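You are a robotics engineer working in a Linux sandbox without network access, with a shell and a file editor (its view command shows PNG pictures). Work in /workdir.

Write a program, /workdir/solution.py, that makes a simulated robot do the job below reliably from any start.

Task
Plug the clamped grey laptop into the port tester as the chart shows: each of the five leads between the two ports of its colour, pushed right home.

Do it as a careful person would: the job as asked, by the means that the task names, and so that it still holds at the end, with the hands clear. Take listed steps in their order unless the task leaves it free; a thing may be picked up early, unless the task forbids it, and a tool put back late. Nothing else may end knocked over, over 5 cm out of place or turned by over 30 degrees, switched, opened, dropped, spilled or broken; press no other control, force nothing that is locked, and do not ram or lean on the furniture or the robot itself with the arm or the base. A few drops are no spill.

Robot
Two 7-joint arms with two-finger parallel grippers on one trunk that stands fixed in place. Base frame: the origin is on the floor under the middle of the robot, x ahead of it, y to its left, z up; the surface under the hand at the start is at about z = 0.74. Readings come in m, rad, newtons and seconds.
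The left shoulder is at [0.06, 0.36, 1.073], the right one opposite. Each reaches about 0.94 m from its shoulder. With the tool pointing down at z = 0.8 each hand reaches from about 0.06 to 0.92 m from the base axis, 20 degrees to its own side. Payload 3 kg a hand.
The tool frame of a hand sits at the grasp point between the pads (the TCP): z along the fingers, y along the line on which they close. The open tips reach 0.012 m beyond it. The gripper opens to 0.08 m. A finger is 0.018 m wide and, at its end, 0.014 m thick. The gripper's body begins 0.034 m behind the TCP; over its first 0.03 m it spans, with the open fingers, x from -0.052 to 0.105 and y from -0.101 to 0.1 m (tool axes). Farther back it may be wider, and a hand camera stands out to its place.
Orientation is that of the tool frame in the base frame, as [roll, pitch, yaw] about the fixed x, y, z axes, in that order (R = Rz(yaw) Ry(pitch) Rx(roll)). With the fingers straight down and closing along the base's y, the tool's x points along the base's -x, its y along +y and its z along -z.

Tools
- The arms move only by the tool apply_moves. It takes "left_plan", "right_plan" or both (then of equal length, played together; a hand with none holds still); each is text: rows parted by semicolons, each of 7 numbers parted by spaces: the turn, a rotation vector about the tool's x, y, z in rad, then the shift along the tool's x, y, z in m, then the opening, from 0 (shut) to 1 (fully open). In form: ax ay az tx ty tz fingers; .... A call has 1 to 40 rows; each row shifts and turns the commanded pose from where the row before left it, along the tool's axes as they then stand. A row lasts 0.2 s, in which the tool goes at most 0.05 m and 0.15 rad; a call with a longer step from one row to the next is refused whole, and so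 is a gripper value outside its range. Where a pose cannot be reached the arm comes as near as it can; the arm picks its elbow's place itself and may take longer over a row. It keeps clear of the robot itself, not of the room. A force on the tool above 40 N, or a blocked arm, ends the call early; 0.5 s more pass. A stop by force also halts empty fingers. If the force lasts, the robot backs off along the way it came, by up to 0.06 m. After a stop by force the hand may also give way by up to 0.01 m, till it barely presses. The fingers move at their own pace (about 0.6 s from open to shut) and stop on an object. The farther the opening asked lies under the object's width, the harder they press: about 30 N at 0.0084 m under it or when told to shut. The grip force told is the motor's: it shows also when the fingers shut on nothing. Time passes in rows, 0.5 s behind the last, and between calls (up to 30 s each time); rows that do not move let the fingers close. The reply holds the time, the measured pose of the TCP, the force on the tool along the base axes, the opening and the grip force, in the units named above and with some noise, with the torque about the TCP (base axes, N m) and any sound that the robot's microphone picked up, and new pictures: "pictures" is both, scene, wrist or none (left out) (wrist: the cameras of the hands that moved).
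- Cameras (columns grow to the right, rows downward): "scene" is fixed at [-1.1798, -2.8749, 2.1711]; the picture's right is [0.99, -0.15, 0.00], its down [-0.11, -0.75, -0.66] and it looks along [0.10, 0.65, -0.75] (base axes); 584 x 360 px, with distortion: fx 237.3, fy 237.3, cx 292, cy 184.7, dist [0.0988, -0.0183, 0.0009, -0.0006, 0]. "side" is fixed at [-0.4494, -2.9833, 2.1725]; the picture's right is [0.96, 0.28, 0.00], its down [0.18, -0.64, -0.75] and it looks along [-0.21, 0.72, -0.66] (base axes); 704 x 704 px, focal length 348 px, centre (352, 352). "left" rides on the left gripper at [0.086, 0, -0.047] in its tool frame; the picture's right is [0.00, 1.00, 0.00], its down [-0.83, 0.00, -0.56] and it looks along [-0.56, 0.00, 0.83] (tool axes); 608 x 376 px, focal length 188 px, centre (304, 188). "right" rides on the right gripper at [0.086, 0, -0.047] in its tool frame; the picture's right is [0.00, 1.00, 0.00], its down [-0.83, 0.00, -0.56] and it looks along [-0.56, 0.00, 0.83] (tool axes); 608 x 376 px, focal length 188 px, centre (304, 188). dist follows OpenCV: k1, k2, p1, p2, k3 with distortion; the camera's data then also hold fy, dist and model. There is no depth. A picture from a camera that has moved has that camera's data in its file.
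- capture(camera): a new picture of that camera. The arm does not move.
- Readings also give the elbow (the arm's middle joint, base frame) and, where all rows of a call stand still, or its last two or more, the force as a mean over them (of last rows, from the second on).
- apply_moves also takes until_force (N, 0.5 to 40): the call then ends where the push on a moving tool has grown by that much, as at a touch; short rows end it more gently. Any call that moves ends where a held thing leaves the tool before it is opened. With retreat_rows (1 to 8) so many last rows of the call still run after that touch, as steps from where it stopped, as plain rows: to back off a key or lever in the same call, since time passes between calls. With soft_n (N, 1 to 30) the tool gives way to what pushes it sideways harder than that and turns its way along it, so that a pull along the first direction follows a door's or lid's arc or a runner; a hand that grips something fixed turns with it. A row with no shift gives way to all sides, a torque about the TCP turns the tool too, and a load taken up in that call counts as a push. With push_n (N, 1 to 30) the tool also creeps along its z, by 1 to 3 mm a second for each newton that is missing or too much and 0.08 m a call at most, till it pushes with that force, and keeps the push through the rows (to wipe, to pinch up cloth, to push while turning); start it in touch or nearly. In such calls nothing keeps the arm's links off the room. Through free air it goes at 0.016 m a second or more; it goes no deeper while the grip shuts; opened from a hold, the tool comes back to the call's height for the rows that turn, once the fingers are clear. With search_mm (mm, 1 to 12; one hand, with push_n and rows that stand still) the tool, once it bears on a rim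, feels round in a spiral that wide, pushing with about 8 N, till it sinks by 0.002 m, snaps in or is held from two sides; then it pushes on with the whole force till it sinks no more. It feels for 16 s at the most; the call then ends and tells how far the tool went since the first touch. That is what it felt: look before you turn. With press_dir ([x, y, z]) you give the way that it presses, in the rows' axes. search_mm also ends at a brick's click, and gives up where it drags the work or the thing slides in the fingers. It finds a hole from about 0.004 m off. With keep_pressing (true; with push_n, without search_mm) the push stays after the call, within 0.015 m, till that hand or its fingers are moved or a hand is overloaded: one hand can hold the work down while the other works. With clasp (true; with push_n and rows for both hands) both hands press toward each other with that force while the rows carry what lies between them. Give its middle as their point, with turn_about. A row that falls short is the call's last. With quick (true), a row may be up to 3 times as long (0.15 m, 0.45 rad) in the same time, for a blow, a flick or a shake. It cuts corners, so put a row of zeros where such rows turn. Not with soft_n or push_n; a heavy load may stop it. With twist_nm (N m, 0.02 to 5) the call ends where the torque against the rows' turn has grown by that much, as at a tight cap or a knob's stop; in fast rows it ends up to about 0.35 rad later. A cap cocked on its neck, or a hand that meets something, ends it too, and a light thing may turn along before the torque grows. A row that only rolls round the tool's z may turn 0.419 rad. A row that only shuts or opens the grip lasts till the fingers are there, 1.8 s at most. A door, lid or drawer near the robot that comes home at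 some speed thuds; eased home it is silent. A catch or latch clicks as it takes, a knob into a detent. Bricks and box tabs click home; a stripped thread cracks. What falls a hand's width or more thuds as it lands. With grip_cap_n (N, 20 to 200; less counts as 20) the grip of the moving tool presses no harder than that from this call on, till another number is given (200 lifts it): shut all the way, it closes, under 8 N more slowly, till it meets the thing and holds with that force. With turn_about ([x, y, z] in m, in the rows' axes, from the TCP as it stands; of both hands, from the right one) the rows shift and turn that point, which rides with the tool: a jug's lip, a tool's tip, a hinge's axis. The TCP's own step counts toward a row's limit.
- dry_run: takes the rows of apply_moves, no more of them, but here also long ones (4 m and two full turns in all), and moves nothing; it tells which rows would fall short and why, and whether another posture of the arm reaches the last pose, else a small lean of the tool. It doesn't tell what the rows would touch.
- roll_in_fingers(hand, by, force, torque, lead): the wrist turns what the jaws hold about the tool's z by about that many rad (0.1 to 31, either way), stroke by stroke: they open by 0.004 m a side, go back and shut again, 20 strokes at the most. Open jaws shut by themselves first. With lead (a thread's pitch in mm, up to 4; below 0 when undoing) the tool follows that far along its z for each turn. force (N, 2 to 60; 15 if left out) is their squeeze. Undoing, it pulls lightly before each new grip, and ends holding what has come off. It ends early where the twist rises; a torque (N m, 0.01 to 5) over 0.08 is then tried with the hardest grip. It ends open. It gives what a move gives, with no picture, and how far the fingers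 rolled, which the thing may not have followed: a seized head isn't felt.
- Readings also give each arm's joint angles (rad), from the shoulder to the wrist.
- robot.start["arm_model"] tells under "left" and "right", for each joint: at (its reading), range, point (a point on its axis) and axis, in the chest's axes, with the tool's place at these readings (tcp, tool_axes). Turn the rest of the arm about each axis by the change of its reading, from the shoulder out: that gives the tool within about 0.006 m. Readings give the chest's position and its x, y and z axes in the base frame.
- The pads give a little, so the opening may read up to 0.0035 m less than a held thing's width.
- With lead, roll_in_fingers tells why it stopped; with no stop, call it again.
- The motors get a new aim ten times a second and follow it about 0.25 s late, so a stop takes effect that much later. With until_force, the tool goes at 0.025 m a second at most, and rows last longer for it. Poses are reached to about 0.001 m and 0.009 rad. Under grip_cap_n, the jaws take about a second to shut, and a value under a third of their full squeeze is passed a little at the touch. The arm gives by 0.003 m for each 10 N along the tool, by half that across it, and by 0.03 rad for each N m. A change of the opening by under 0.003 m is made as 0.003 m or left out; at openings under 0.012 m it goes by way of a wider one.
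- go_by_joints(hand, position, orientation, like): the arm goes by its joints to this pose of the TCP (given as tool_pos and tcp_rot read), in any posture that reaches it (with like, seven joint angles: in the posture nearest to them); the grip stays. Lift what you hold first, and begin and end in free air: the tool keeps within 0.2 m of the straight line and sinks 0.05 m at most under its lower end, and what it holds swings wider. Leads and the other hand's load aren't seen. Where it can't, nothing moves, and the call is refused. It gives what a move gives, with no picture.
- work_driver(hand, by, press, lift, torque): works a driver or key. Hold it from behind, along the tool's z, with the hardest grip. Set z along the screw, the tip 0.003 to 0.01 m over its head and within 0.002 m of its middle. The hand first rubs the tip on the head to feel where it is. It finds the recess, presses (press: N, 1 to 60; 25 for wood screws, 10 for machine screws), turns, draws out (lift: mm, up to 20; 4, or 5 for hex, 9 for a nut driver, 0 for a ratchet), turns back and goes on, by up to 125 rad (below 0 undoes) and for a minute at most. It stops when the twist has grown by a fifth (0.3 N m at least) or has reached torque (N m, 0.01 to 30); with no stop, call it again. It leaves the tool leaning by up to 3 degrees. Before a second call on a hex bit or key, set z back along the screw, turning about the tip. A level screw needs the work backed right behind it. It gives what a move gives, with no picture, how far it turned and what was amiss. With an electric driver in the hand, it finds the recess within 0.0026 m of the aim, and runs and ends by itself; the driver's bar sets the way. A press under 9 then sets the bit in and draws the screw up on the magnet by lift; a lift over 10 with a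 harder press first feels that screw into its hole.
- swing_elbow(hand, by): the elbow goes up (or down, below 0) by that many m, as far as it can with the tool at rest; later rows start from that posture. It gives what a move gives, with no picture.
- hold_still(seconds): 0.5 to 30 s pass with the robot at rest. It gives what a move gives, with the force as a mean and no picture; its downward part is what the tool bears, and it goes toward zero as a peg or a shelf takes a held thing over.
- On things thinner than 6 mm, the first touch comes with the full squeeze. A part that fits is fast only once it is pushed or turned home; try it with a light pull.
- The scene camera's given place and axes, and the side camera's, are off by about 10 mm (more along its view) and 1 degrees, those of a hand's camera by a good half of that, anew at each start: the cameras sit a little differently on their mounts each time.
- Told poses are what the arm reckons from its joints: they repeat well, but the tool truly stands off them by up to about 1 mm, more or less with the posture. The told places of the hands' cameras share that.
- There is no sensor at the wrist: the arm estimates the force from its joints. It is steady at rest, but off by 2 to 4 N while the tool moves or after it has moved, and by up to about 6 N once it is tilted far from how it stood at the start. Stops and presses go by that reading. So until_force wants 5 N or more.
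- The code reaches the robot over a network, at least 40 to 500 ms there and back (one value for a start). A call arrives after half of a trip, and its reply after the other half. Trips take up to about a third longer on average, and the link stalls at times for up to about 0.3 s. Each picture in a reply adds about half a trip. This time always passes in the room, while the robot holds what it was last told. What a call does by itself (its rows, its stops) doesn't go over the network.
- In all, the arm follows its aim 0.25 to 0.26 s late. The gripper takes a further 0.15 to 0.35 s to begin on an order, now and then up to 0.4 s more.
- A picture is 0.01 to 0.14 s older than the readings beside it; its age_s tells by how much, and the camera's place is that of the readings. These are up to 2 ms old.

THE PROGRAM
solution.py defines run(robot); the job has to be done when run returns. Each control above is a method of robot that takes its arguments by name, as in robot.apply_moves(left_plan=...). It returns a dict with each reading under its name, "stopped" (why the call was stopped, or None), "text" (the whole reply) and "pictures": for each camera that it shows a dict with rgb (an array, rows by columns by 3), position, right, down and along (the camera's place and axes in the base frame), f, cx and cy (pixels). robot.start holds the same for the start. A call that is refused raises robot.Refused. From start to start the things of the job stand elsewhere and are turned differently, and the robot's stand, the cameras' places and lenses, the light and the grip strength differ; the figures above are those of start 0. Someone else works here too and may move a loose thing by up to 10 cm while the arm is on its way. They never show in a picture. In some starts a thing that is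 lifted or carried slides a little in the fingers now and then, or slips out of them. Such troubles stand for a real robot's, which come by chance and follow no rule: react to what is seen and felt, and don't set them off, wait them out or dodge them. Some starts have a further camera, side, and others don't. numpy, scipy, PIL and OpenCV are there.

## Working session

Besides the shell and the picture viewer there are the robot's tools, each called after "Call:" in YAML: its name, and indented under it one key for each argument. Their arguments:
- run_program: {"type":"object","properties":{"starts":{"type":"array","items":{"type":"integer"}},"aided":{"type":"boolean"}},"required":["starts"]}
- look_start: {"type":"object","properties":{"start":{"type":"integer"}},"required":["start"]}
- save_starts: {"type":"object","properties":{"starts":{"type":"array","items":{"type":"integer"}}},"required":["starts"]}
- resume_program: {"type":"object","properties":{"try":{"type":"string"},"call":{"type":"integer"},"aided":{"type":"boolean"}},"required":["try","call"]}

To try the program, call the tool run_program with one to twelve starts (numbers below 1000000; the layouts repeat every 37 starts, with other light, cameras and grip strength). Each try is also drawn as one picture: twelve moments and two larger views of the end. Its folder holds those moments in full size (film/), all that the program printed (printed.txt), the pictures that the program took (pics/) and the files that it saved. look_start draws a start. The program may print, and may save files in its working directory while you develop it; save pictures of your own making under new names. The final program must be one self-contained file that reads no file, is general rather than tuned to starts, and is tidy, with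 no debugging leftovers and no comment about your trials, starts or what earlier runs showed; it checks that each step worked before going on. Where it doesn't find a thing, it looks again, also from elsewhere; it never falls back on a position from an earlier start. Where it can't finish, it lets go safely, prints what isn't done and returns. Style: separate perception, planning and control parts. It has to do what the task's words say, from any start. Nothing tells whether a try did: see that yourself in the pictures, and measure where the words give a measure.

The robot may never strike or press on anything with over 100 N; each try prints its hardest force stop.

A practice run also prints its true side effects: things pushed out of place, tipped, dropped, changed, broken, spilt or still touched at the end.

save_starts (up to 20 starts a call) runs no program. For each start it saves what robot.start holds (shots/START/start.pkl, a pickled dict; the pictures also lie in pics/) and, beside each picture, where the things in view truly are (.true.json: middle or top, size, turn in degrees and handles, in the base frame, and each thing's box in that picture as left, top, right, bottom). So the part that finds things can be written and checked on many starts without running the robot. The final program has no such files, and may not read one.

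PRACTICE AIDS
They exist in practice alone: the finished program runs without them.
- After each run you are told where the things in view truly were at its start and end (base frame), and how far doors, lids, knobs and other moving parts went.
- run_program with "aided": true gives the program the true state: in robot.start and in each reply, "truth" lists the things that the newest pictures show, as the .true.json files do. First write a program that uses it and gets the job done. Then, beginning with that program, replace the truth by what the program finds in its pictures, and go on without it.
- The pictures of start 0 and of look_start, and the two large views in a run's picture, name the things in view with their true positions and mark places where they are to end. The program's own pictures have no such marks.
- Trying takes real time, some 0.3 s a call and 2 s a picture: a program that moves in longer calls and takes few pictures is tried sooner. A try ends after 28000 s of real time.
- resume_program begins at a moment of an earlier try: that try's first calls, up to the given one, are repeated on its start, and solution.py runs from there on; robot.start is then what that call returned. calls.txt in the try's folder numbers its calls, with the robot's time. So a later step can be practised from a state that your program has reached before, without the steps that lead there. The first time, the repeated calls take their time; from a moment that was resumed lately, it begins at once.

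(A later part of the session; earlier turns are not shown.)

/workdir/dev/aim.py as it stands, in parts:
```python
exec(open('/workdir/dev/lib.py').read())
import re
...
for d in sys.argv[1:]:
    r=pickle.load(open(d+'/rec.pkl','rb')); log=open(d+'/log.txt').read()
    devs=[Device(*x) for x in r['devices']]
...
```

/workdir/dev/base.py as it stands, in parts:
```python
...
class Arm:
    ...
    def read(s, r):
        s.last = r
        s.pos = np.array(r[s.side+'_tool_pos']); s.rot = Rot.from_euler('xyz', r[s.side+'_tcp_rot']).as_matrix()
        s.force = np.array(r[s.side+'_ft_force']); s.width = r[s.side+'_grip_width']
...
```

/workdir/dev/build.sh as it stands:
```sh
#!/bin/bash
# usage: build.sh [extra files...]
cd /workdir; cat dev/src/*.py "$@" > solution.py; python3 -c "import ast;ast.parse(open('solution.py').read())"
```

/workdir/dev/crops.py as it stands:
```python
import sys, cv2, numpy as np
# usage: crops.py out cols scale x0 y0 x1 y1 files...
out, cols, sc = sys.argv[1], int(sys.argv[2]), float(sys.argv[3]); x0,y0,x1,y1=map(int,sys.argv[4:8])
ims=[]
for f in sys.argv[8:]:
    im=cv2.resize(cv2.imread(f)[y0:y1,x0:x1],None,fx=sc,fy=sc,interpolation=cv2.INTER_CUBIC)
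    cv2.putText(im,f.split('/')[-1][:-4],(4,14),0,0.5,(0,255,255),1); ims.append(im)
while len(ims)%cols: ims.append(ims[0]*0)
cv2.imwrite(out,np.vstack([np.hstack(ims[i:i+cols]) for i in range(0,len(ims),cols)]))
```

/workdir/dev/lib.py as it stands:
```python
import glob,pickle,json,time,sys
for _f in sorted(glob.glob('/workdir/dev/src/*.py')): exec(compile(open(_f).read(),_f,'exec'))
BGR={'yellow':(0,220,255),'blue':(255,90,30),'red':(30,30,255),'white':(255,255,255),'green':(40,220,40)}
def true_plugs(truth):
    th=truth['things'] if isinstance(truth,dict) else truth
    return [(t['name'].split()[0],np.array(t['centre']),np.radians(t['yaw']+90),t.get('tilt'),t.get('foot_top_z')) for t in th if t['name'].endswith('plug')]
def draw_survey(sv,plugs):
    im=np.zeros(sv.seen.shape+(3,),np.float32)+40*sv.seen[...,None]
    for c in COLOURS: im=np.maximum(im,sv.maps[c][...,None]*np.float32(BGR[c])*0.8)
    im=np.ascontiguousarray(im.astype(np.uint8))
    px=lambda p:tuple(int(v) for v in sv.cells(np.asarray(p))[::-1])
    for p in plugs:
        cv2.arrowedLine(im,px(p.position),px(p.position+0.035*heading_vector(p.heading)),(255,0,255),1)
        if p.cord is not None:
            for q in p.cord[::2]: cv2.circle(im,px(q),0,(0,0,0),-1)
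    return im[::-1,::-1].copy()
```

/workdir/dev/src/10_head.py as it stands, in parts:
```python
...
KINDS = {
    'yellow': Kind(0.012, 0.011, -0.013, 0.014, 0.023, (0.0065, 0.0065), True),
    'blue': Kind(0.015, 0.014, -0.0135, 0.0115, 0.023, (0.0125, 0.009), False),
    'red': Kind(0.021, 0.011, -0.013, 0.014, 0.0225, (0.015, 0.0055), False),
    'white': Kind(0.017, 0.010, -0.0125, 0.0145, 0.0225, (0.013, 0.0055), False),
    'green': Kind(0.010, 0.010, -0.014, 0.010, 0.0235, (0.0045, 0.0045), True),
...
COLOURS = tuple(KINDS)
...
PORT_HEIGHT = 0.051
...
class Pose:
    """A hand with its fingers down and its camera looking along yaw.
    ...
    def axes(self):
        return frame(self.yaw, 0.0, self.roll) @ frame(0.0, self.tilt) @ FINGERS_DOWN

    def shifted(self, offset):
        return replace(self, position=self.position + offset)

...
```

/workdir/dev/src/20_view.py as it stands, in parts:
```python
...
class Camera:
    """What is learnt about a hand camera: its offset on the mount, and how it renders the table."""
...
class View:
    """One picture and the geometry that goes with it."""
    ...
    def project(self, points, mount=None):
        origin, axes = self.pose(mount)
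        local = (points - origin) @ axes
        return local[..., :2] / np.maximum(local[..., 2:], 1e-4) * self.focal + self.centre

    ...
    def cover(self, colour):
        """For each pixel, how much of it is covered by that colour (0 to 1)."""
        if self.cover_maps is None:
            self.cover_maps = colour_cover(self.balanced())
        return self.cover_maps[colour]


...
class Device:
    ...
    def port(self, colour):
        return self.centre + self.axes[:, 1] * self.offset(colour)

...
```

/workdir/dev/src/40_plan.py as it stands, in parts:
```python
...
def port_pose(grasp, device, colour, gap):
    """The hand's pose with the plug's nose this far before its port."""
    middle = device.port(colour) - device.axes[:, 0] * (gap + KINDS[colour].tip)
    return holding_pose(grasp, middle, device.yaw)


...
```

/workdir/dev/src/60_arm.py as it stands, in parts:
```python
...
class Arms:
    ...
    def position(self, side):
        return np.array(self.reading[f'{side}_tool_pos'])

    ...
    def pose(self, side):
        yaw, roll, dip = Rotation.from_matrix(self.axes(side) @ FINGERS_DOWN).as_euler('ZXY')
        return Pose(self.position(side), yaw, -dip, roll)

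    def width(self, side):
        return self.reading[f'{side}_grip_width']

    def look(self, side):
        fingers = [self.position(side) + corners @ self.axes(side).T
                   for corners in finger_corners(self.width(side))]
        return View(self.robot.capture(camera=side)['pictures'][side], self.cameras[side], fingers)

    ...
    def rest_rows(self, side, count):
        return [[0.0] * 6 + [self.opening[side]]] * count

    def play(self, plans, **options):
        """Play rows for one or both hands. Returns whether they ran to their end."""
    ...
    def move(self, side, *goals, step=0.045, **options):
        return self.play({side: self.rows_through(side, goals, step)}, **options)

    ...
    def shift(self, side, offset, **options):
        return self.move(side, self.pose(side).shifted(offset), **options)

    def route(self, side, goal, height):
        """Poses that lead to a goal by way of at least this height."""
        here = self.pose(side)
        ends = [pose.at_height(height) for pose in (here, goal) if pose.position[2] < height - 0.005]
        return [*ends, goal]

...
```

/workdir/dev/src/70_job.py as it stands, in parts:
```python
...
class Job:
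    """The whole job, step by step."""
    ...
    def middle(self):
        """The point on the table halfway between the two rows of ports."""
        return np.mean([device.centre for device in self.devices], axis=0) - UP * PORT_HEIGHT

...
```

```bash
cd /workdir; ls shots/6/pics shots/1/pics; python3 dev/crops.py view/a.png 2 2.5 150 0 500 250 shots/6/pics/000_scene.png shots/1/pics/000_scene.png; cat runs/012_start6/log.txt | cut -c1-150 | head -24
```

```text
shots/1/pics:
000_left.json
000_left.png
000_left.true.json
000_right.json
000_right.png
000_right.true.json
000_scene.json
000_scene.png
000_scene.true.json
000_side.json
000_side.png
000_side.true.json

shots/6/pics:
000_left.json
000_left.png
000_left.true.json
000_right.json
000_right.png
000_right.true.json
000_scene.json
000_scene.png
000_scene.true.json
000_side.json
000_side.png
000_side.true.json
l 0.45 0.13 0.9 0 -0.3 err 0.001 0 elbow [0.17 0.31 1.38] max 0.31 [0.23 0.13 0.26 2.35 0.13 0.93 0.4 ] 
l 0.36 0.33 1.02 0 0 err 0.002 0 elbow [-0.1   0.37  1.36] max 0.37 [ 0.06 -0.75  0.03  2.88  0.04  1.01  0.06] 
l 0.45 0.13 0.9 0 -0.3 err 0.001 0 elbow [0.17 0.31 1.38] max 0.31 [0.22 0.14 0.27 2.36 0.13 0.93 0.4 ] 
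l 0.33 0.0 0.85 0 0 err 0.001 0 elbow [0.16 0.27 1.37] max 0.27 [ 0.52  0.17  0.38  2.56 -0.16  0.43  1.04] 
l 0.33 0.0 0.85 -90 0 err 0.0 0 elbow [0.17 0.28 1.37] max 0.28 [ 0.3   0.18  0.59  2.56 -0.26  0.44 -0.46] 
l 0.33 0.0 0.85 40 0 err 0.001 0 elbow [0.15 0.27 1.37] max 0.28 [ 0.62  0.16  0.29  2.57 -0.1   0.43  1.69] 
l 0.45 0.13 0.9 0 -0.3 err 0.0 0 elbow [0.17 0.31 1.38] max 0.31 [0.26 0.14 0.23 2.35 0.14 0.93 0.39] 
l 0.36 0.33 1.02 0 0 err 0.001 0 elbow [-0.1   0.37  1.36] max 0.37 [ 0.08 -0.76  0.02  2.88  0.02  1.01  0.09] 
l 0.45 0.13 0.9 0 -0.3 err 0.0 0 elbow [0.17 0.31 1.38] max 0.31 [0.25 0.13 0.24 2.36 0.14 0.92 0.39] 
l 0.47 0.17 0.85 -150 0 err 0.001 0 elbow [0.19 0.33 1.37] max 0.33 [ 0.    0.17  0.41  2.56 -0.16  0.44 -2.06] 
l 0.45 0.13 0.9 0 -0.3 err 0.001 0 elbow [0.17 0.31 1.38] max 0.32 [0.25 0.13 0.24 2.36 0.14 0.92 0.39] 
l 0.36 0.33 1.02 0 0 err 0.002 0 elbow [-0.1   0.37  1.36] max 0.37 [ 0.08 -0.76  0.03  2.88  0.02  1.02  0.08] 
l 0.45 0.13 0.9 0 -0.3 err 0.002 0 elbow [0.17 0.31 1.38] max 0.31 [0.24 0.13 0.25 2.35 0.14 0.93 0.4 ] 
l 0.5 -0.1 0.85 60 0 err 0.001 0 elbow [0.23 0.2  1.3 ] max 0.25 [ 0.74  0.56  0.07  1.88 -0.06  0.71  1.9 ] 
l 0.55 0.2 0.85 0 0 err 0.001 0 elbow [0.23 0.32 1.35] max 0.32 [ 0.14  0.29  0.16  2.35 -0.09  0.5   0.38] 
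l 0.45 0.13 0.9 0 -0.3 err 0.0 0 elbow [0.17 0.31 1.38] max 0.31 [0.2  0.13 0.3  2.36 0.12 0.93 0.41] 
l 0.45 0.25 1.1 0 0 err 0.001 0 elbow [-0.01  0.35  1.39] max 0.35 [ 0.1  -0.46  0.16  2.46  0.08  1.15  0.2 ] 
l 0.45 0.13 0.9 0 -0.3 err 0.002 0 elbow [0.18 0.31 1.38] max 0.31 [0.19 0.14 0.29 2.35 0.12 0.93 0.41] 
l 0.3 0.1 0.85 -110 0 err 0.0 0 elbow [0.1  0.31 1.39] max 0.31 [ 0.42 -0.07  0.43  2.88  0.07  0.32 -1.15] 
l 0.45 0.13 0.9 0 -0.3 err 0.001 0 elbow [0.17 0.31 1.37] max 0.31 [0.2  0.14 0.29 2.35 0.13 0.93 0.4 ] 
t: 69.2
left_tool_pos: [0.4503, 0.1307, 0.8999]
left_tcp_rot: [-3.14, -0.306, 3.14]
left_ft_force: [-0.3, 0.6, -1.3]
```

View /workdir/view/a.png

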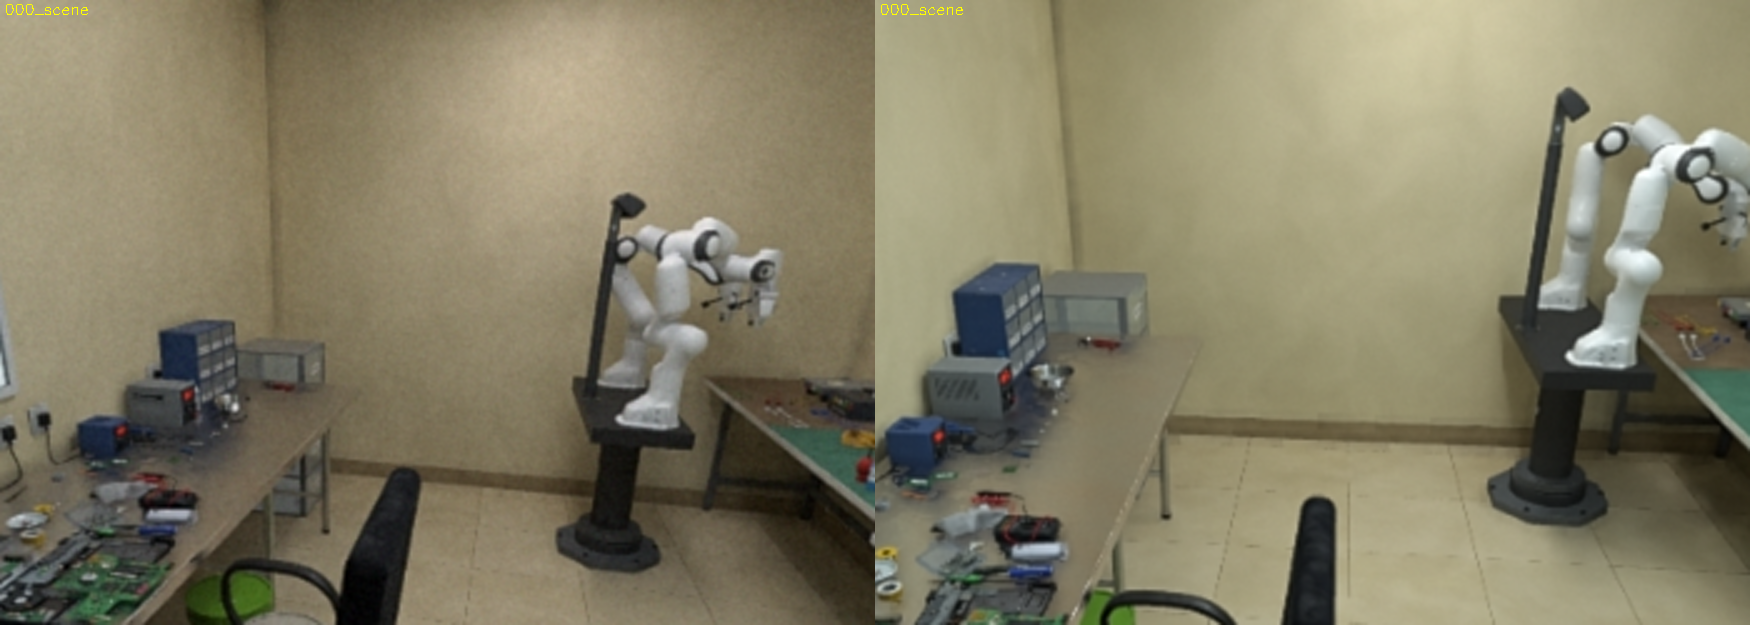

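```bash
cd /workdir; python3 dev/crops.py view/a.png 2 2 100 40 560 330 runs/011_start13/v012.png runs/011_start13/v013.png runs/011_start32/v012.png runs/011_start32/v013.png runs/011_start13/v015.png runs/011_start13/v016.png; python3 dev/brief.py runs/011_start32 | head -12| cut -c1-200; python3 - <<'E'
import json
for s in (13,26,32,18,27):
    t=json.load(open(f'/workdir/shots/{s}/pics/000_left.true.json')); t=t['things'] if isinstance(t,dict) else t
    t2=json.load(open(f'/workdir/shots/{s}/pics/000_right.true.json')); t2=t2['things'] if isinstance(t2,dict) else t2
    seen=set()
    for x in t+t2:
        k=(x['name'],tuple(x['centre']))
        if x['name'].startswith('blue' if s!=18 else 'yellow') and k not in seen: seen.add(k); print(s,x['name'],x['centre'],x['size'],x['yaw'],x.get('tilt'),x.get('foot_top_z'))
E
```

```text
== runs/011_start32

 1 v14 n10 park blu L r [-.009 -.004] h123 y87 t0 c2.67 q0.98 g14.2 OK
 2 v17 n10 inse blu L r [-.104 -.073] h159 y132 t0 c1.56 q0.91 FAIL
 3 v20 n10 park blu L l [-.104 -.074] h162 y-18 t0 c1.33 q0.84 g17.2 FAIL
 4 v23 n10 inse blu L r [-.102 -.068] h132 y132 t0.15 c1.02 q0.93 FAIL
 5 v26 n10 park blu L r [-.102 -.067] h129 y129 t0 c1.25 q0.94 FAIL
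 6 v29 n10 inse blu L r [-.103 -.067] h132 y132 t0.15 c1.03 q0.94 FAIL
 7 v32 n10 park blu L r [-.103 -.067] h129 y129 t0 c1.24 q0.94 g14.3 OK
 8 v35 n10 inse blu L l [-.095 -.076] h-174 y-147 t0 c0.93 q0.86 g13.7 c13.7 p-1.5 p-1.1 p-0.7 p-0.6 p0.7 p2.4 p2.1 p2.4 p2.4 p2.5 p0.5 p0.8 p1.4 p2.2 FAIL
 9 v40 n10 drag blu T l [-.155 .193] h-102 y-153 t0 c2.47 <hover not reached [0 -0 0.1] stop 19 (left hand): the arm was blocked (forearm on somethi> FAIL
10 v42 n10 drag blu T l [-.155 .193] h-102 y-150 t0 c2.47 <hover not reached [0 -0 0] stop 21 (left hand): the arm was blocked (forearm on somethi> FAILTraceback (most recent call last):
  File "<stdin>", line 8, in <module>
KeyError: 'size'
```

View /workdir/view/a.png

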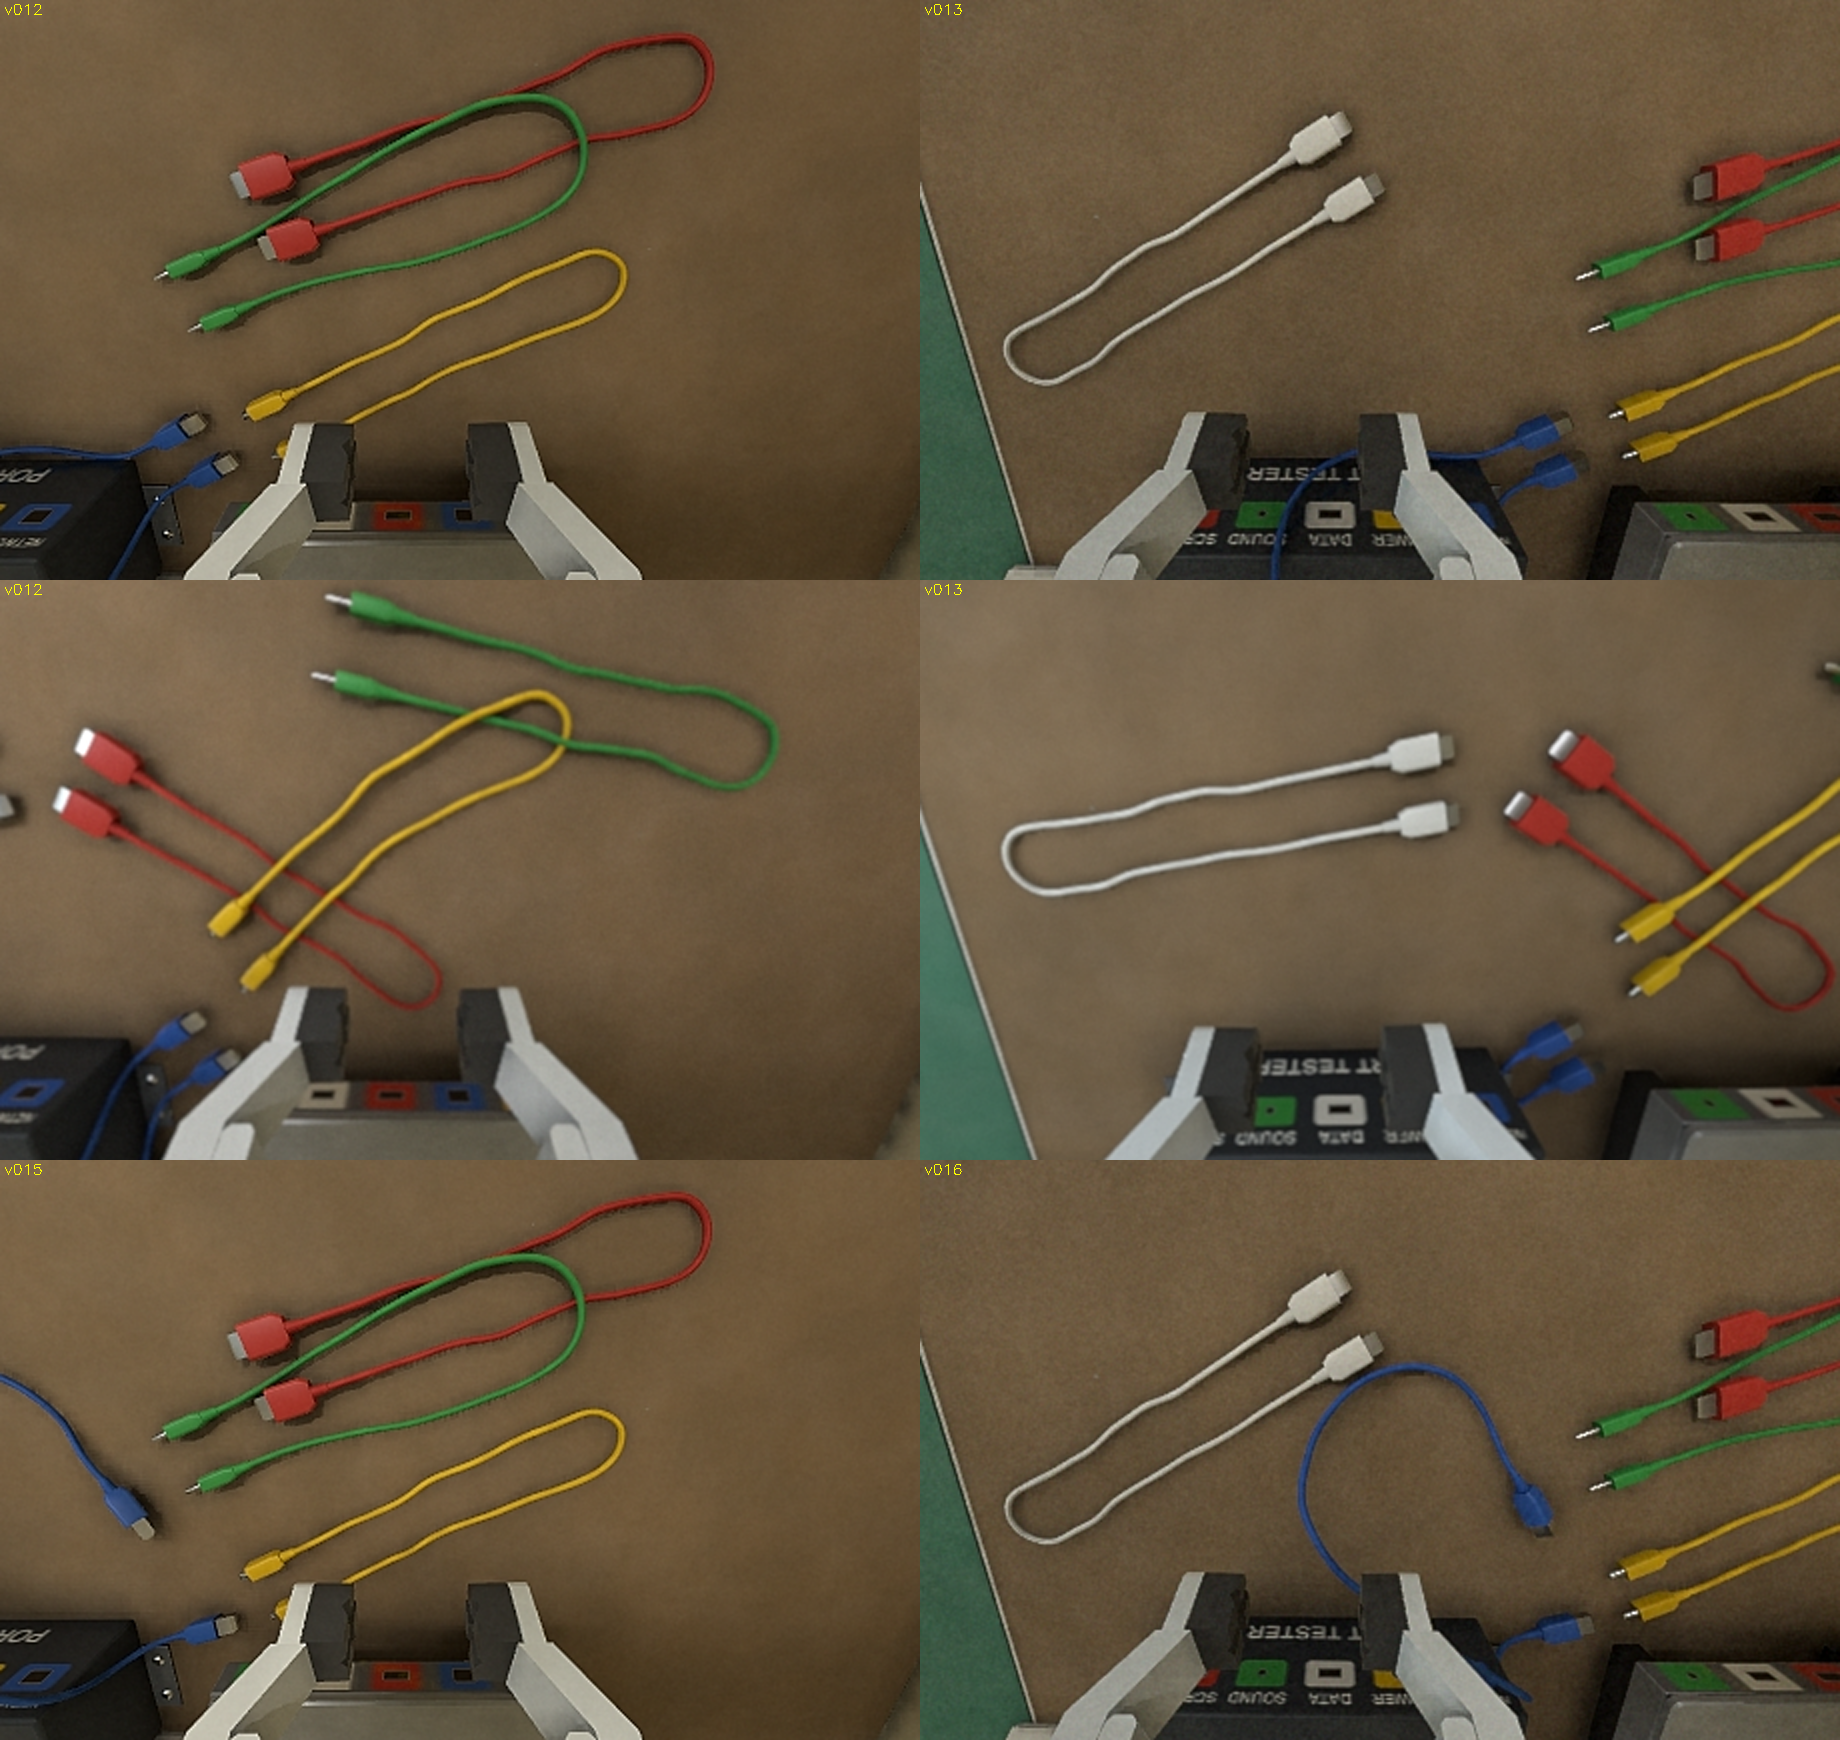

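```bash
cd /workdir; cat > dev/t_hand0.py <<'E'
exec(open('/workdir/dev/lib.py').read())
import re
def inhand(dirs):
    out=[]
    for d in dirs:
        r=pickle.load(open(d+'/rec.pkl','rb')); log=open(d+'/log.txt').read()
        cams={}
        for s,(m,t) in r['cameras'].items(): c=Camera(); c.mount=m; c.table_rgb=t; cams[s]=c
        seen=set()
        for v in r['views']:
            if v['caller']!='insert' or v['step'] in seen or not v['truth']: continue
            seen.add(v['step'])
            th=v['truth']['things'] if isinstance(v['truth'],dict) else v['truth']
            t=min([t for t in th if t['name'].endswith('plug')],key=lambda t:np.linalg.norm(np.array(t['centre'])-v['pos']))
            if np.linalg.norm(np.array(t['centre'])-v['pos'])>0.02: continue
            pic=dict(v['pic']); pic['rgb']=cv2.imread(d+'/'+v['file'])[...,::-1]
            out.append(dict(name=d[-9:]+v['file'][1:4],view=View(pic,cams[v['side']]),colour=t['name'].split()[0],t=t,pos=v['pos'],axes=v['axes'],width=v['width']))
    return out
if __name__=='__main__':
    S=inhand(['runs/010_start0']+sorted(glob.glob('runs/011_*')))
    print(len(S),Counter(s['colour'] for s in S))
    rows=[]
    for c in COLOURS:
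        ims=[]
        for s in [s for s in S if s['colour']==c][::2][:7]:
            u=np.int32(s['view'].project(s['pos']+s['axes']@(0,0,.006)))
            sl=np.s_[u[1]-45:u[1]+30,u[0]-30:u[0]+30]
            ims.append(np.hstack([s['view'].rgb[sl][...,::-1],np.repeat((s['view'].cover(c)[sl]*255).astype(np.uint8)[...,None],3,-1)]))
        while len(ims)<7: ims.append(ims[0]*0)
        rows.append(np.hstack(ims))
    cv2.imwrite('view/a.png',cv2.resize(np.vstack(rows),None,fx=2.3,fy=2.3,interpolation=cv2.INTER_CUBIC))
E
python3 dev/t_hand0.py
```

```text
77 Counter({'blue': 22, 'yellow': 16, 'green': 15, 'red': 12, 'white': 12})
```

View /workdir/view/a.png

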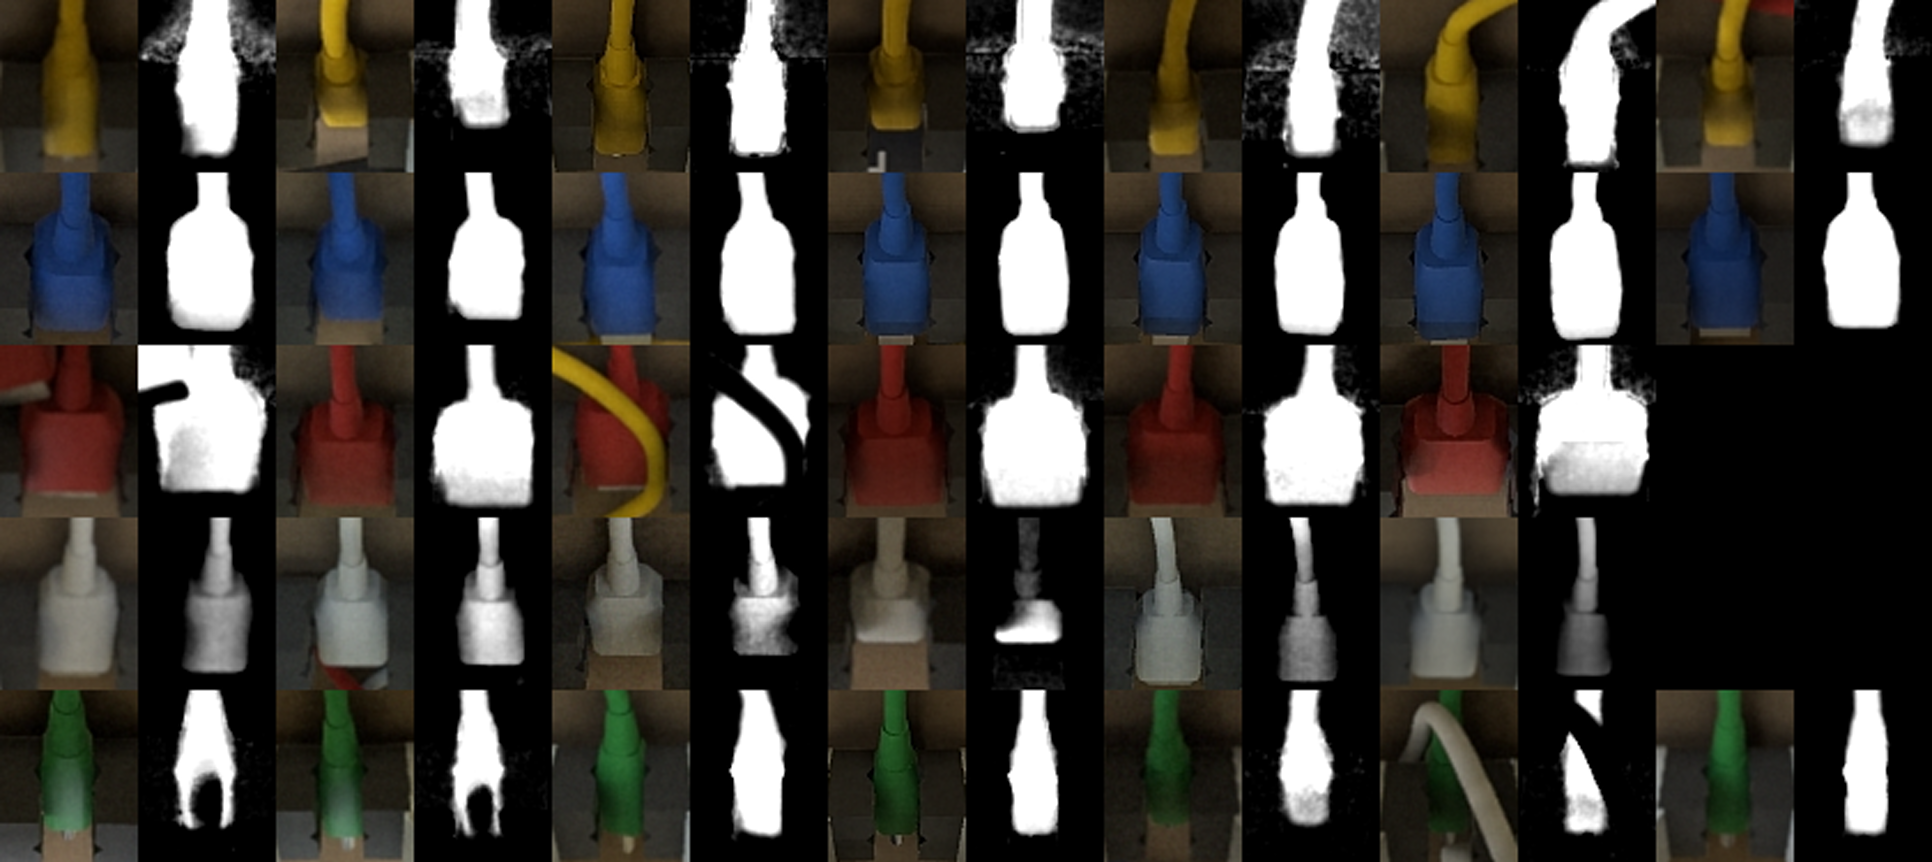

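```bash
cd /workdir; cat > dev/exp_search.py <<'E'


def _trial(job, step, label, aside=0, up=0, pitch=0, roll=0, **opts):
    arms, grasp, device, colour = job.arms, step.grasp, step.device, step.plug.colour
    side, kind = grasp.side, KINDS[colour]
    base = port_pose(grasp, device, colour, 0.0)
    nose_tool = base.axes.T @ (device.port(colour) - base.position)
    turned = replace(base, tilt=base.tilt + np.radians(pitch), roll=np.radians(roll))
    def at(gap):
        target = device.port(colour) + device.axes @ (-gap, aside / 1000, up / 1000 + 0.0012)
        return replace(turned, position=target - turned.axes @ nose_tool)
    arms.move(side, at(0.02), step=0.01)
    arms.move(side, at(0.003), step=0.01)
    arms.move(side, at(0.003))
    t0 = arms.reading['t']; n = arms.sounds['snap']
    arms.play({side: arms.rest_rows(side, 3)}, push_n=opts.get('push', 30), search_mm=opts.get('mm', 5), press_dir=[float(v) for v in arms.axes(side).T @ device.axes[:, 0]])
    r = arms.reading
    d = (arms.position(side) - at(kind.front - kind.tip).position) @ device.axes * 1000
    txt = [l for l in r['text'].split('\n') if not l.startswith(('left_', 'right_', 't:', 'chest'))]
    print(colour, label, 'SNAP' if arms.sounds['snap'] > n else 'no', 't%.1f' % (r['t'] - t0), d.round(1), 'F', np.round(r[side + '_ft_force']), ' '.join(txt)[:260], file=_LOG, flush=True)
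    arms.shift(side, -device.axes[:, 0] * 0.022, step=0.004)
    v = arms.look(side); tr = _REC[-1]['truth']; th = tr['things'] if isinstance(tr, dict) else tr
    t = min([t for t in th if t['name'].endswith('plug')], key=lambda t: np.linalg.norm(np.array(t['centre']) - arms.position(side)))
    print('      after', r.get('heard'), arms.reading.get('heard'), ((np.array(t['centre']) - arms.position(side)) * 1000).round(1), t.get('tilt'), 'w%.1f' % (arms.width(side) * 1000), file=_LOG, flush=True)


def _insert(self, step):
    arms, grasp, device, colour = self.arms, step.grasp, step.device, step.plug.colour
    side = grasp.side
    ready = port_pose(grasp, device, colour, 0.03)
    arms.move(side, *arms.route(side, ready, self.middle[2] + 0.09), step=0.025)
    for label, kw in (('nominal', {}), ('low3', dict(up=-3)), ('side3up2', dict(aside=3, up=2)), ('roll10', dict(roll=10)), ('pitch-12', dict(pitch=-12, up=-3)), ('roll18', dict(roll=-18))):
        if 'pitch' in kw and grasp.pose.tilt < 0.1: kw = dict(pitch=12, up=3); label = 'pitch+12'
        _trial(self, step, label, **kw)
    arms.move(side, ready, step=0.01)
    arms.move(side, ready.shifted((-0.08, 0, 0)), ready.shifted((-0.08, 0, 0.004 - PORT_HEIGHT + 0.005)), step=0.02)
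    _DONE.add(colour)
    return False
_DONE = set()
Job.insert = _insert
Job.missing = lambda self: [(c, d) for c in COLOURS for d in self.devices if c not in _DONE]
Job.resting_pose = lambda self, side: Pose(np.array([0.5, 0.28 if side == 'left' else -0.33, 1.25]))
Job.MAX_STEPS = 9
E
dev/build.sh dev/debug.py dev/exp_search.py
```

```text
(no output)
```

Call:
run_program:
  starts: [0,3]
  aided: true

```text
start 0: the program ran to its end; ended at 656 s after 278 calls; force stops 0; side effects: none; picture: runs/013_start0/film.png
truly, at the start (base frame, m): yellow power lead middle [0.622, 0.183, 0.743]; yellow power plug middle [0.666, 0.049, 0.745], turned -170.0 degrees; yellow power plug middle [0.628, 0.042, 0.745], turned -170.0 degrees; blue network lead middle [0.669, -0.258, 0.743]; blue network plug middle [0.671, -0.115, 0.747], turned 7.0 degrees; blue network plug middle [0.633, -0.12, 0.747], turned 7.0 degrees; red screen lead middle [0.514, 0.058, 0.743]; red screen plug middle [0.529, -0.08, 0.745], turned -180.0 degrees; red screen plug middle [0.491, -0.08, 0.745], turned -180.0 degrees; white data lead middle [0.449, -0.322, 0.743]; white data plug middle [0.498, -0.19, 0.745], turned -12.0 degrees; white data plug middle [0.461, -0.182, 0.745], turned -12.0 degrees; green sound lead middle [0.533, 0.234, 0.742]; green sound plug middle [0.495, 0.096, 0.745], turned 157.0 degrees; green sound plug middle [0.46, 0.111, 0.745], turned 157.0 degrees
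truly, at the end (base frame, m): yellow power lead middle [0.586, 0.025, 0.744]; yellow power plug middle [0.674, 0.042, 0.745], turned 171.0 degrees; yellow power plug middle [0.62, -0.164, 0.746], turned -116.0 degrees; blue network lead middle [0.523, -0.043, 0.745]; blue network plug middle [0.679, -0.115, 0.747], turned -95.0 degrees; blue network plug middle [0.611, 0.108, 0.747], turned -45.0 degrees; red screen lead middle [0.581, -0.062, 0.745]; red screen plug middle [0.59, -0.261, 0.745], turned -147.0 degrees; red screen plug middle [0.526, -0.054, 0.745], turned -158.0 degrees; white data lead middle [0.511, -0.305, 0.743]; white data plug middle [0.592, -0.18, 0.746], turned -55.0 degrees; white data plug middle [0.46, -0.181, 0.745], turned -7.0 degrees; green sound lead middle [0.577, 0.186, 0.744]; green sound plug middle [0.567, 0.024, 0.747], turned -178.0 degrees; green sound plug middle [0.459, 0.111, 0.745], turned 157.0 degrees; port test chart middle [0.947, -0.225, 0.873], turned -90.0 degrees
Done.

start 3: the program ran to its end; ended at 593 s after 282 calls; force stops 0; side effects: none; picture: runs/013_start3/film.png
truly, at the start (base frame, m): yellow power lead middle [0.664, 0.245, 0.743]; yellow power plug middle [0.683, 0.105, 0.745], turned 180.0 degrees; yellow power plug middle [0.645, 0.105, 0.745], turned 180.0 degrees; blue network lead middle [0.658, -0.152, 0.743]; blue network plug middle [0.695, -0.014, 0.747], turned -7.0 degrees; blue network plug middle [0.657, -0.01, 0.747], turned -7.0 degrees; red screen lead middle [0.484, 0.126, 0.743]; red screen plug middle [0.552, 0.003, 0.745], turned -159.0 degrees; red screen plug middle [0.516, -0.011, 0.745], turned -159.0 degrees; white data lead middle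 [0.515, -0.3, 0.743]; white data plug middle [0.567, -0.169, 0.745], turned -14.0 degrees; white data plug middle [0.53, -0.16, 0.745], turned -14.0 degrees; green sound lead middle [0.577, 0.212, 0.742]; green sound plug middle [0.584, 0.069, 0.745], turned 175.0 degrees; green sound plug middle [0.546, 0.072, 0.745], turned 175.0 degrees
truly, at the end (base frame, m): yellow power lead middle [0.615, 0.06, 0.75]; yellow power plug middle [0.715, 0.085, 0.747], turned -161.0 degrees; yellow power plug middle [0.668, -0.125, 0.745], turned -136.0 degrees; blue network lead middle [0.556, 0.054, 0.746]; blue network plug middle [0.706, -0.014, 0.747], turned -108.0 degrees; blue network plug middle [0.67, 0.157, 0.747], turned -73.0 degrees; red screen lead middle [0.49, -0.155, 0.742]; red screen plug middle [0.569, -0.001, 0.746], turned -45.0 degrees; red screen plug middle [0.643, -0.215, 0.746], turned -91.0 degrees; white data lead middle [0.583, -0.268, 0.742]; white data plug middle [0.62, -0.111, 0.745], turned -12.0 degrees; white data plug middle [0.529, -0.159, 0.745], turned -15.0 degrees; green sound lead middle [0.59, 0.197, 0.743]; green sound plug middle [0.643, 0.088, 0.745], turned -107.0 degrees; green sound plug middle [0.543, 0.071, 0.745], turned -175.0 degrees; port test chart middle [0.984, -0.174, 0.873], turned -91.0 degrees
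Done.
```

```bash
cd /workdir; for d in runs/013_start0 runs/013_start3; do echo == $d; grep -E "^(yellow|blue|red|white|green) |after" $d/log.txt | paste - - | sed -E 's/ +/ /g; s/heard: //; s/\[\]//g' | awk '{print substr($0,1,62) " ... " substr($0, index($0,"after"))}' | cut -c1-150; done; grep -E "^(yellow|blue|red|white|green) " runs/013_start0/log.txt | head -4 | cut -c50-400
```

```text
== runs/013_start0
blue nominal SNAP t4.3 [ 1.8 0.1 -0.7] F [-3. -0. 0.] left joi ... after snap pop [ 1.9 0.1 -7.2] 89 w14.2
blue low3 SNAP t4.7 [2.4 0.4 1.8] F [-3. -2. 4.] left joints a ... after snap pop [ 1.3 0.2 -6.7] 91 w14.2
blue side3up2 SNAP t7.3 [ 2.3 -2.5 -2.6] F [-8. 0. 4.] left jo ... after snap pop [ 1.4 0.2 -6.8] 89 w14.2
blue roll10 no t8.3 [-8.5 1.1 -0.4] F [-6. -2. -2.] left joint ... after None None [ 1.8 0.8 -6.6] 89 w14.2
blue pitch+12 no t15.1 [-3.9 0.9 -0.2] F [-2. -1. 1.] left joi ... after None None [ 1. 0.2 -7.1] 95 w14.2
blue roll18 no t8.0 [-8.9 0.8 0.3] F [-6. 1. -0.] left joints  ... after None None [ 1.1 -2.5 -6.2] 87 w14.2
yellow nominal SNAP t6.6 [1.3 0.2 0.5] F [-3. 2. 1.] right joi ... after snap pop [ 2.6 0.5 -7.2] 90 w11.2
yellow low3 SNAP t6.4 [1.2 0.4 2.4] F [-1. -0. 1.] right joint ... after snap pop [ 3.6 -0.3 -6.7] 93 w11.2
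yellow side3up2 SNAP t5.8 [ 1.4 -2.6 -2.9] F [-5. -1. 3.] righ ... after snap pop [ 2.8 -0.5 -7.6] 93 w11.2
yellow roll10 SNAP t4.7 [ 1.4 1. -0.7] F [-2. 0. -0.] right jo ... after snap pop [ 3. 0.9 -7.3] 93 w11.2
yellow pitch+12 no t12.8 [-3.2 0.4 -3.3] F [-1. 3. 0.] right j ... after None None [ 4.2 -0.3 -6.2] 104 w11.2
yellow roll18 SNAP t4.9 [ 1.2 -0.8 -1. ] F [-1. 2. 0.] right j ... after snap pop [ 3.4 -3. -7.2] 92 w11.2
red nominal SNAP t11.7 [ 7.3 0.2 -0.1] F [-2. -0. 1.] right jo ... after snap pop [ 0.4 0. -10.5] 90 w19.8
red low3 no t18.4 [2.8 0.8 1.7] F [ -7. -16. -6.] right joints ... after None None [ 1.4 0.1 -11.3] 86 w20.0
red side3up2 no t12.6 [ 1.2 -2.9 3. ] F [-3. 0. 0.] right join ... after None None [ 0.5 0. -11.2] 78 w19.8
red roll10 no t12.9 [ 2.7 -0.6 4.1] F [-3. 1. 0.] right joints ... after None None [ -2.2 0.7 -12. ] 80 w19.8
red pitch+12 no t9.1 [1.8 1.1 1. ] F [-3. -1. -1.] right joint ... after None None [ 1.2 -0.5 -11.1] 95 w19.8
red roll18 no t18.5 [ 1. -1.1 1.4] F [-12. 3. 2.] right joints ... after None None [ -1.5 -3.3 -12.2] 88 w19.8
white nominal SNAP t6.0 [2.1 0.4 1.3] F [-2. -1. -1.] right jo ... after snap pop [ 2.9 -0.1 -8. ] 87 w16.2
white low3 SNAP t6.4 [2.9 0.5 3.4] F [-1. 0. -0.] right joints ... after snap pop [ 2.3 0.2 -7.9] 90 w16.2
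white side3up2 SNAP t7.2 [ 3.6 -2.7 -1.6] F [-2. 0. -1.] right ... after snap pop [ 1.1 -0.5 -7.8] 90 w16.2
white roll10 no t8.6 [-3.5 0.8 1.9] F [-3. -1. -0.] right join ... after None None [ 1.2 0.8 -7.7] 86 w16.2
white pitch+12 SNAP t9.6 [3.6 0.4 1.9] F [-4. 1. 2.] right joi ... after snap pop [ 2.1 0. -7.3] 92 w16.2
white roll18 no t12.3 [-3.5 1.8 4.2] F [-3. -0. -0.] right joi ... after None None [ 0.5 -2. -7.7] 81 w16.2
green nominal SNAP t4.7 [ 1.9 0.1 -0.9] F [-3. 1. 1.] left joi ... after snap pop [ 2.1 0.1 -9.3] 90 w9.1
green low3 SNAP t4.7 [ 2.2 -0.1 2.2] F [-8. 3. 4.] left joints ... after snap pop [ 1.3 -0.2 -9.3] 90 w9.1
green side3up2 SNAP t7.8 [ 2.7 -2.8 -3. ] F [-4. -0. 3.] left  ... after snap pop [ 1.2 0.3 -8.8] 91 w9.1
green roll10 SNAP t4.2 [ 2.9 0.3 -1.2] F [-1. 1. 2.] left join ... after snap pop [ 0.7 2.2 -9.5] 91 w9.1
green pitch+12 no t10.7 [-6.9 0.4 -3.7] F [-6. 2. 1.] left joi ... after None None [ 2.2 0.4 -8.7] 104 w9.1
green roll18 no t3.7 [-1.7 -0.7 -1.7] F [-3. 2. 2.] left joint ... after None None [ 0.7 -2.9 -8.2] 92 w9.1
== runs/013_start3
blue nominal no t7.9 [-1.3 0.2 0.1] F [0. 1. 0.] left joints a ... after None None [ 0.5 0. -8.7] 93 w14.1
blue low3 no t9.1 [-3.3 0.7 1.7] F [-4. -1. 1.] left joints al ... after None None [ 1.1 -0.5 -8.9] 97 w14.1
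blue side3up2 SNAP t8.2 [ 4.2 -2.7 -1.1] F [-1. 3. -2.] left j ... after snap pop [-0.1 0. -8.3] 90 w14.1
blue roll10 no t18.1 [-6.8 0.7 -0.5] F [-7. 3. -0.] left joint ... after None None [ 0.5 0.9 -7.7] 94 w14.1
blue pitch+12 no t4.3 [-3.6 0.4 -0.5] F [-2. 4. -1.] left join ... after None None [ 0.8 -0.3 -7.8] 99 w14.1
blue roll18 no t10.6 [-6.5 1.3 1.4] F [-3. 1. 0.] left joints  ... after None None [-1. -2.6 -7.3] 88 w14.1
yellow nominal SNAP t4.1 [ 2.2 -0.1 0.2] F [-2. -3. -1.] right ... after snap pop [ 2.5 0.2 -8.7] 89 w11.0
yellow low3 SNAP t5.3 [2.5 0.1 2.6] F [-2. -1. 0.] right joint ... after snap pop [ 2.2 0.1 -8.1] 90 w11.0
yellow side3up2 SNAP t7.1 [ 2.9 -3.1 -2.4] F [-6. -3. 2.] righ ... after snap pop [ 2.4 0.7 -8.6] 90 w11.0
yellow roll10 SNAP t4.4 [ 2.9 -0.2 -0.5] F [-3. -2. 3.] right  ... after snap pop [ 1.8 2.2 -8.6] 90 w11.0
yellow pitch-12 no t9.5 [-0.7 0.3 1. ] F [-2. -1. 0.] right jo ... after None None [ 0.5 0.3 -9. ] 78 w11.0
yellow roll18 SNAP t4.6 [ 3.1 -0. -0.3] F [-6. -1. 3.] right j ... after snap pop [ 1.5 -2.3 -8.1] 91 w11.0
green nominal SNAP t5.0 [ 1.2 0.4 -0.5] F [-1. -1. 0.] left jo ... after snap pop [ 2.6 0.2 -10.7] 90 w8.7
green low3 SNAP t4.5 [1.6 0.3 2.5] F [-2. 2. -0.] left joints  ... after snap pop [ 3. -0.2 -10.3] 90 w8.7
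green side3up2 SNAP t5.8 [ 1.8 -2.8 -2.9] F [-5. 2. -0.] left  ... after snap pop [ 1.7 0.1 -10.2] 91 w8.7
green roll10 SNAP t4.3 [ 2.8 0.2 -1. ] F [-5. 2. 0.] left join ... after snap pop [ 1.3 1.8 -9.4] 90 w8.7
green pitch-12 no t9.0 [-6.3 -0.2 -0.8] F [-1. 2. -1.] left jo ... after None None [ 0. 0.3 -11. ] 83 w8.7
green roll18 SNAP t5.0 [ 2.9 0.4 -0.3] F [-5. 3. 0.] left join ... after snap pop [ 0.7 -2.9 -10. ] 90 w8.7
white nominal SNAP t5.3 [ 3.5 -0.1 0. ] F [-2. 0. 1.] right jo ... after snap pop [ 2.1 0.3 -10.8] 91 w16.0
white low3 no t9.2 [-0.4 -0.6 0.6] F [ 1. 0. -1.] right joints ... after None None [ 1.2 0.5 -10.4] 96 w16.0
white side3up2 SNAP t7.3 [ 4.5 -3. -3.3] F [-6. -3. 3.] right  ... after snap pop [ 0.3 0.2 -10.4] 93 w16.0
white roll10 no t9.9 [-1.9 0. 1.2] F [-3. -1. -1.] right joint ... after None None [ 0. 2.1 -10.2] 88 w16.0
white pitch-12 no t9.1 [-0.2 -0. 2.1] F [ 2. -0. -2.] right jo ... after None None [ -2.8 0.6 -10.5] 79 w16.0
white roll18 no t13.0 [-2.4 0.6 0.4] F [-2. -0. 0.] right join ... after None None [ -0.5 -2.8 -10.6] 91 w16.0
red nominal SNAP t4.8 [ 0.1 -0.1 0.1] F [-2. -1. -1.] right jo ... after snap pop [ 3.9 0.3 -8.3] 90 w20.1
red low3 SNAP t9.7 [0.5 0.2 3.6] F [-3. -1. 2.] right joints a ... after snap pop [ 2.7 0.5 -9.1] 89 w20.1
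red side3up2 SNAP t7.7 [ 0.7 -3.2 -1.4] F [-8. -2. 3.] right j ... after snap pop [ 2.3 0.6 -8.3] 89 w20.1
red roll10 no t9.4 [-5.7 -0.3 4.2] F [-4. -2. -1.] right joint ... after None None [ 1.6 1.4 -8.7] 81 w20.1
red pitch+12 SNAP t9.4 [ 0.9 -0.3 3.2] F [-3. -2. 1.] right jo ... after snap pop [ 3.7 0. -8.7] 89 w20.1
red roll18 no t11.2 [-5.1 2. 5.5] F [-2. -2. 0.] right joints  ... after None None [ 0.5 -1.8 -9.2] 78 w20.1
.  0.] left joints allow a turn about the tool's z of: [4.363, -2.269] the left tool went since the first touch: [0.0098, 0.0, 0.0001] heard: snap stopped in row 3 (left hand): it sank and bears again, or is held from two sides; the commanded pose is now the measured
 left joints allow a turn about the tool's z of: [4.363, -2.269] the left tool went since the first touch: [0.0103, 0.0, 0.0012] heard: snap stopped in row 3 (left hand): it sank and bears again, or is held from two sides; the commanded pose is now the measured
0.  4.] left joints allow a turn about the tool's z of: [4.363, -2.269] the left tool went since the first touch: [0.0132, -0.0025, -0.0034] heard: snap stopped in row 3 (left hand): it sank and bears again, or is held from two sides; the commanded pose is now the mea
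2.] left joints allow a turn about the tool's z of: [4.538, -2.094] the left tool went since the first touch: [0.0001, 0.0006, 0.0006] stopped in row 3 (left hand): it sank and bears again, or is held from two sides; the commanded pose is now the measured one
```

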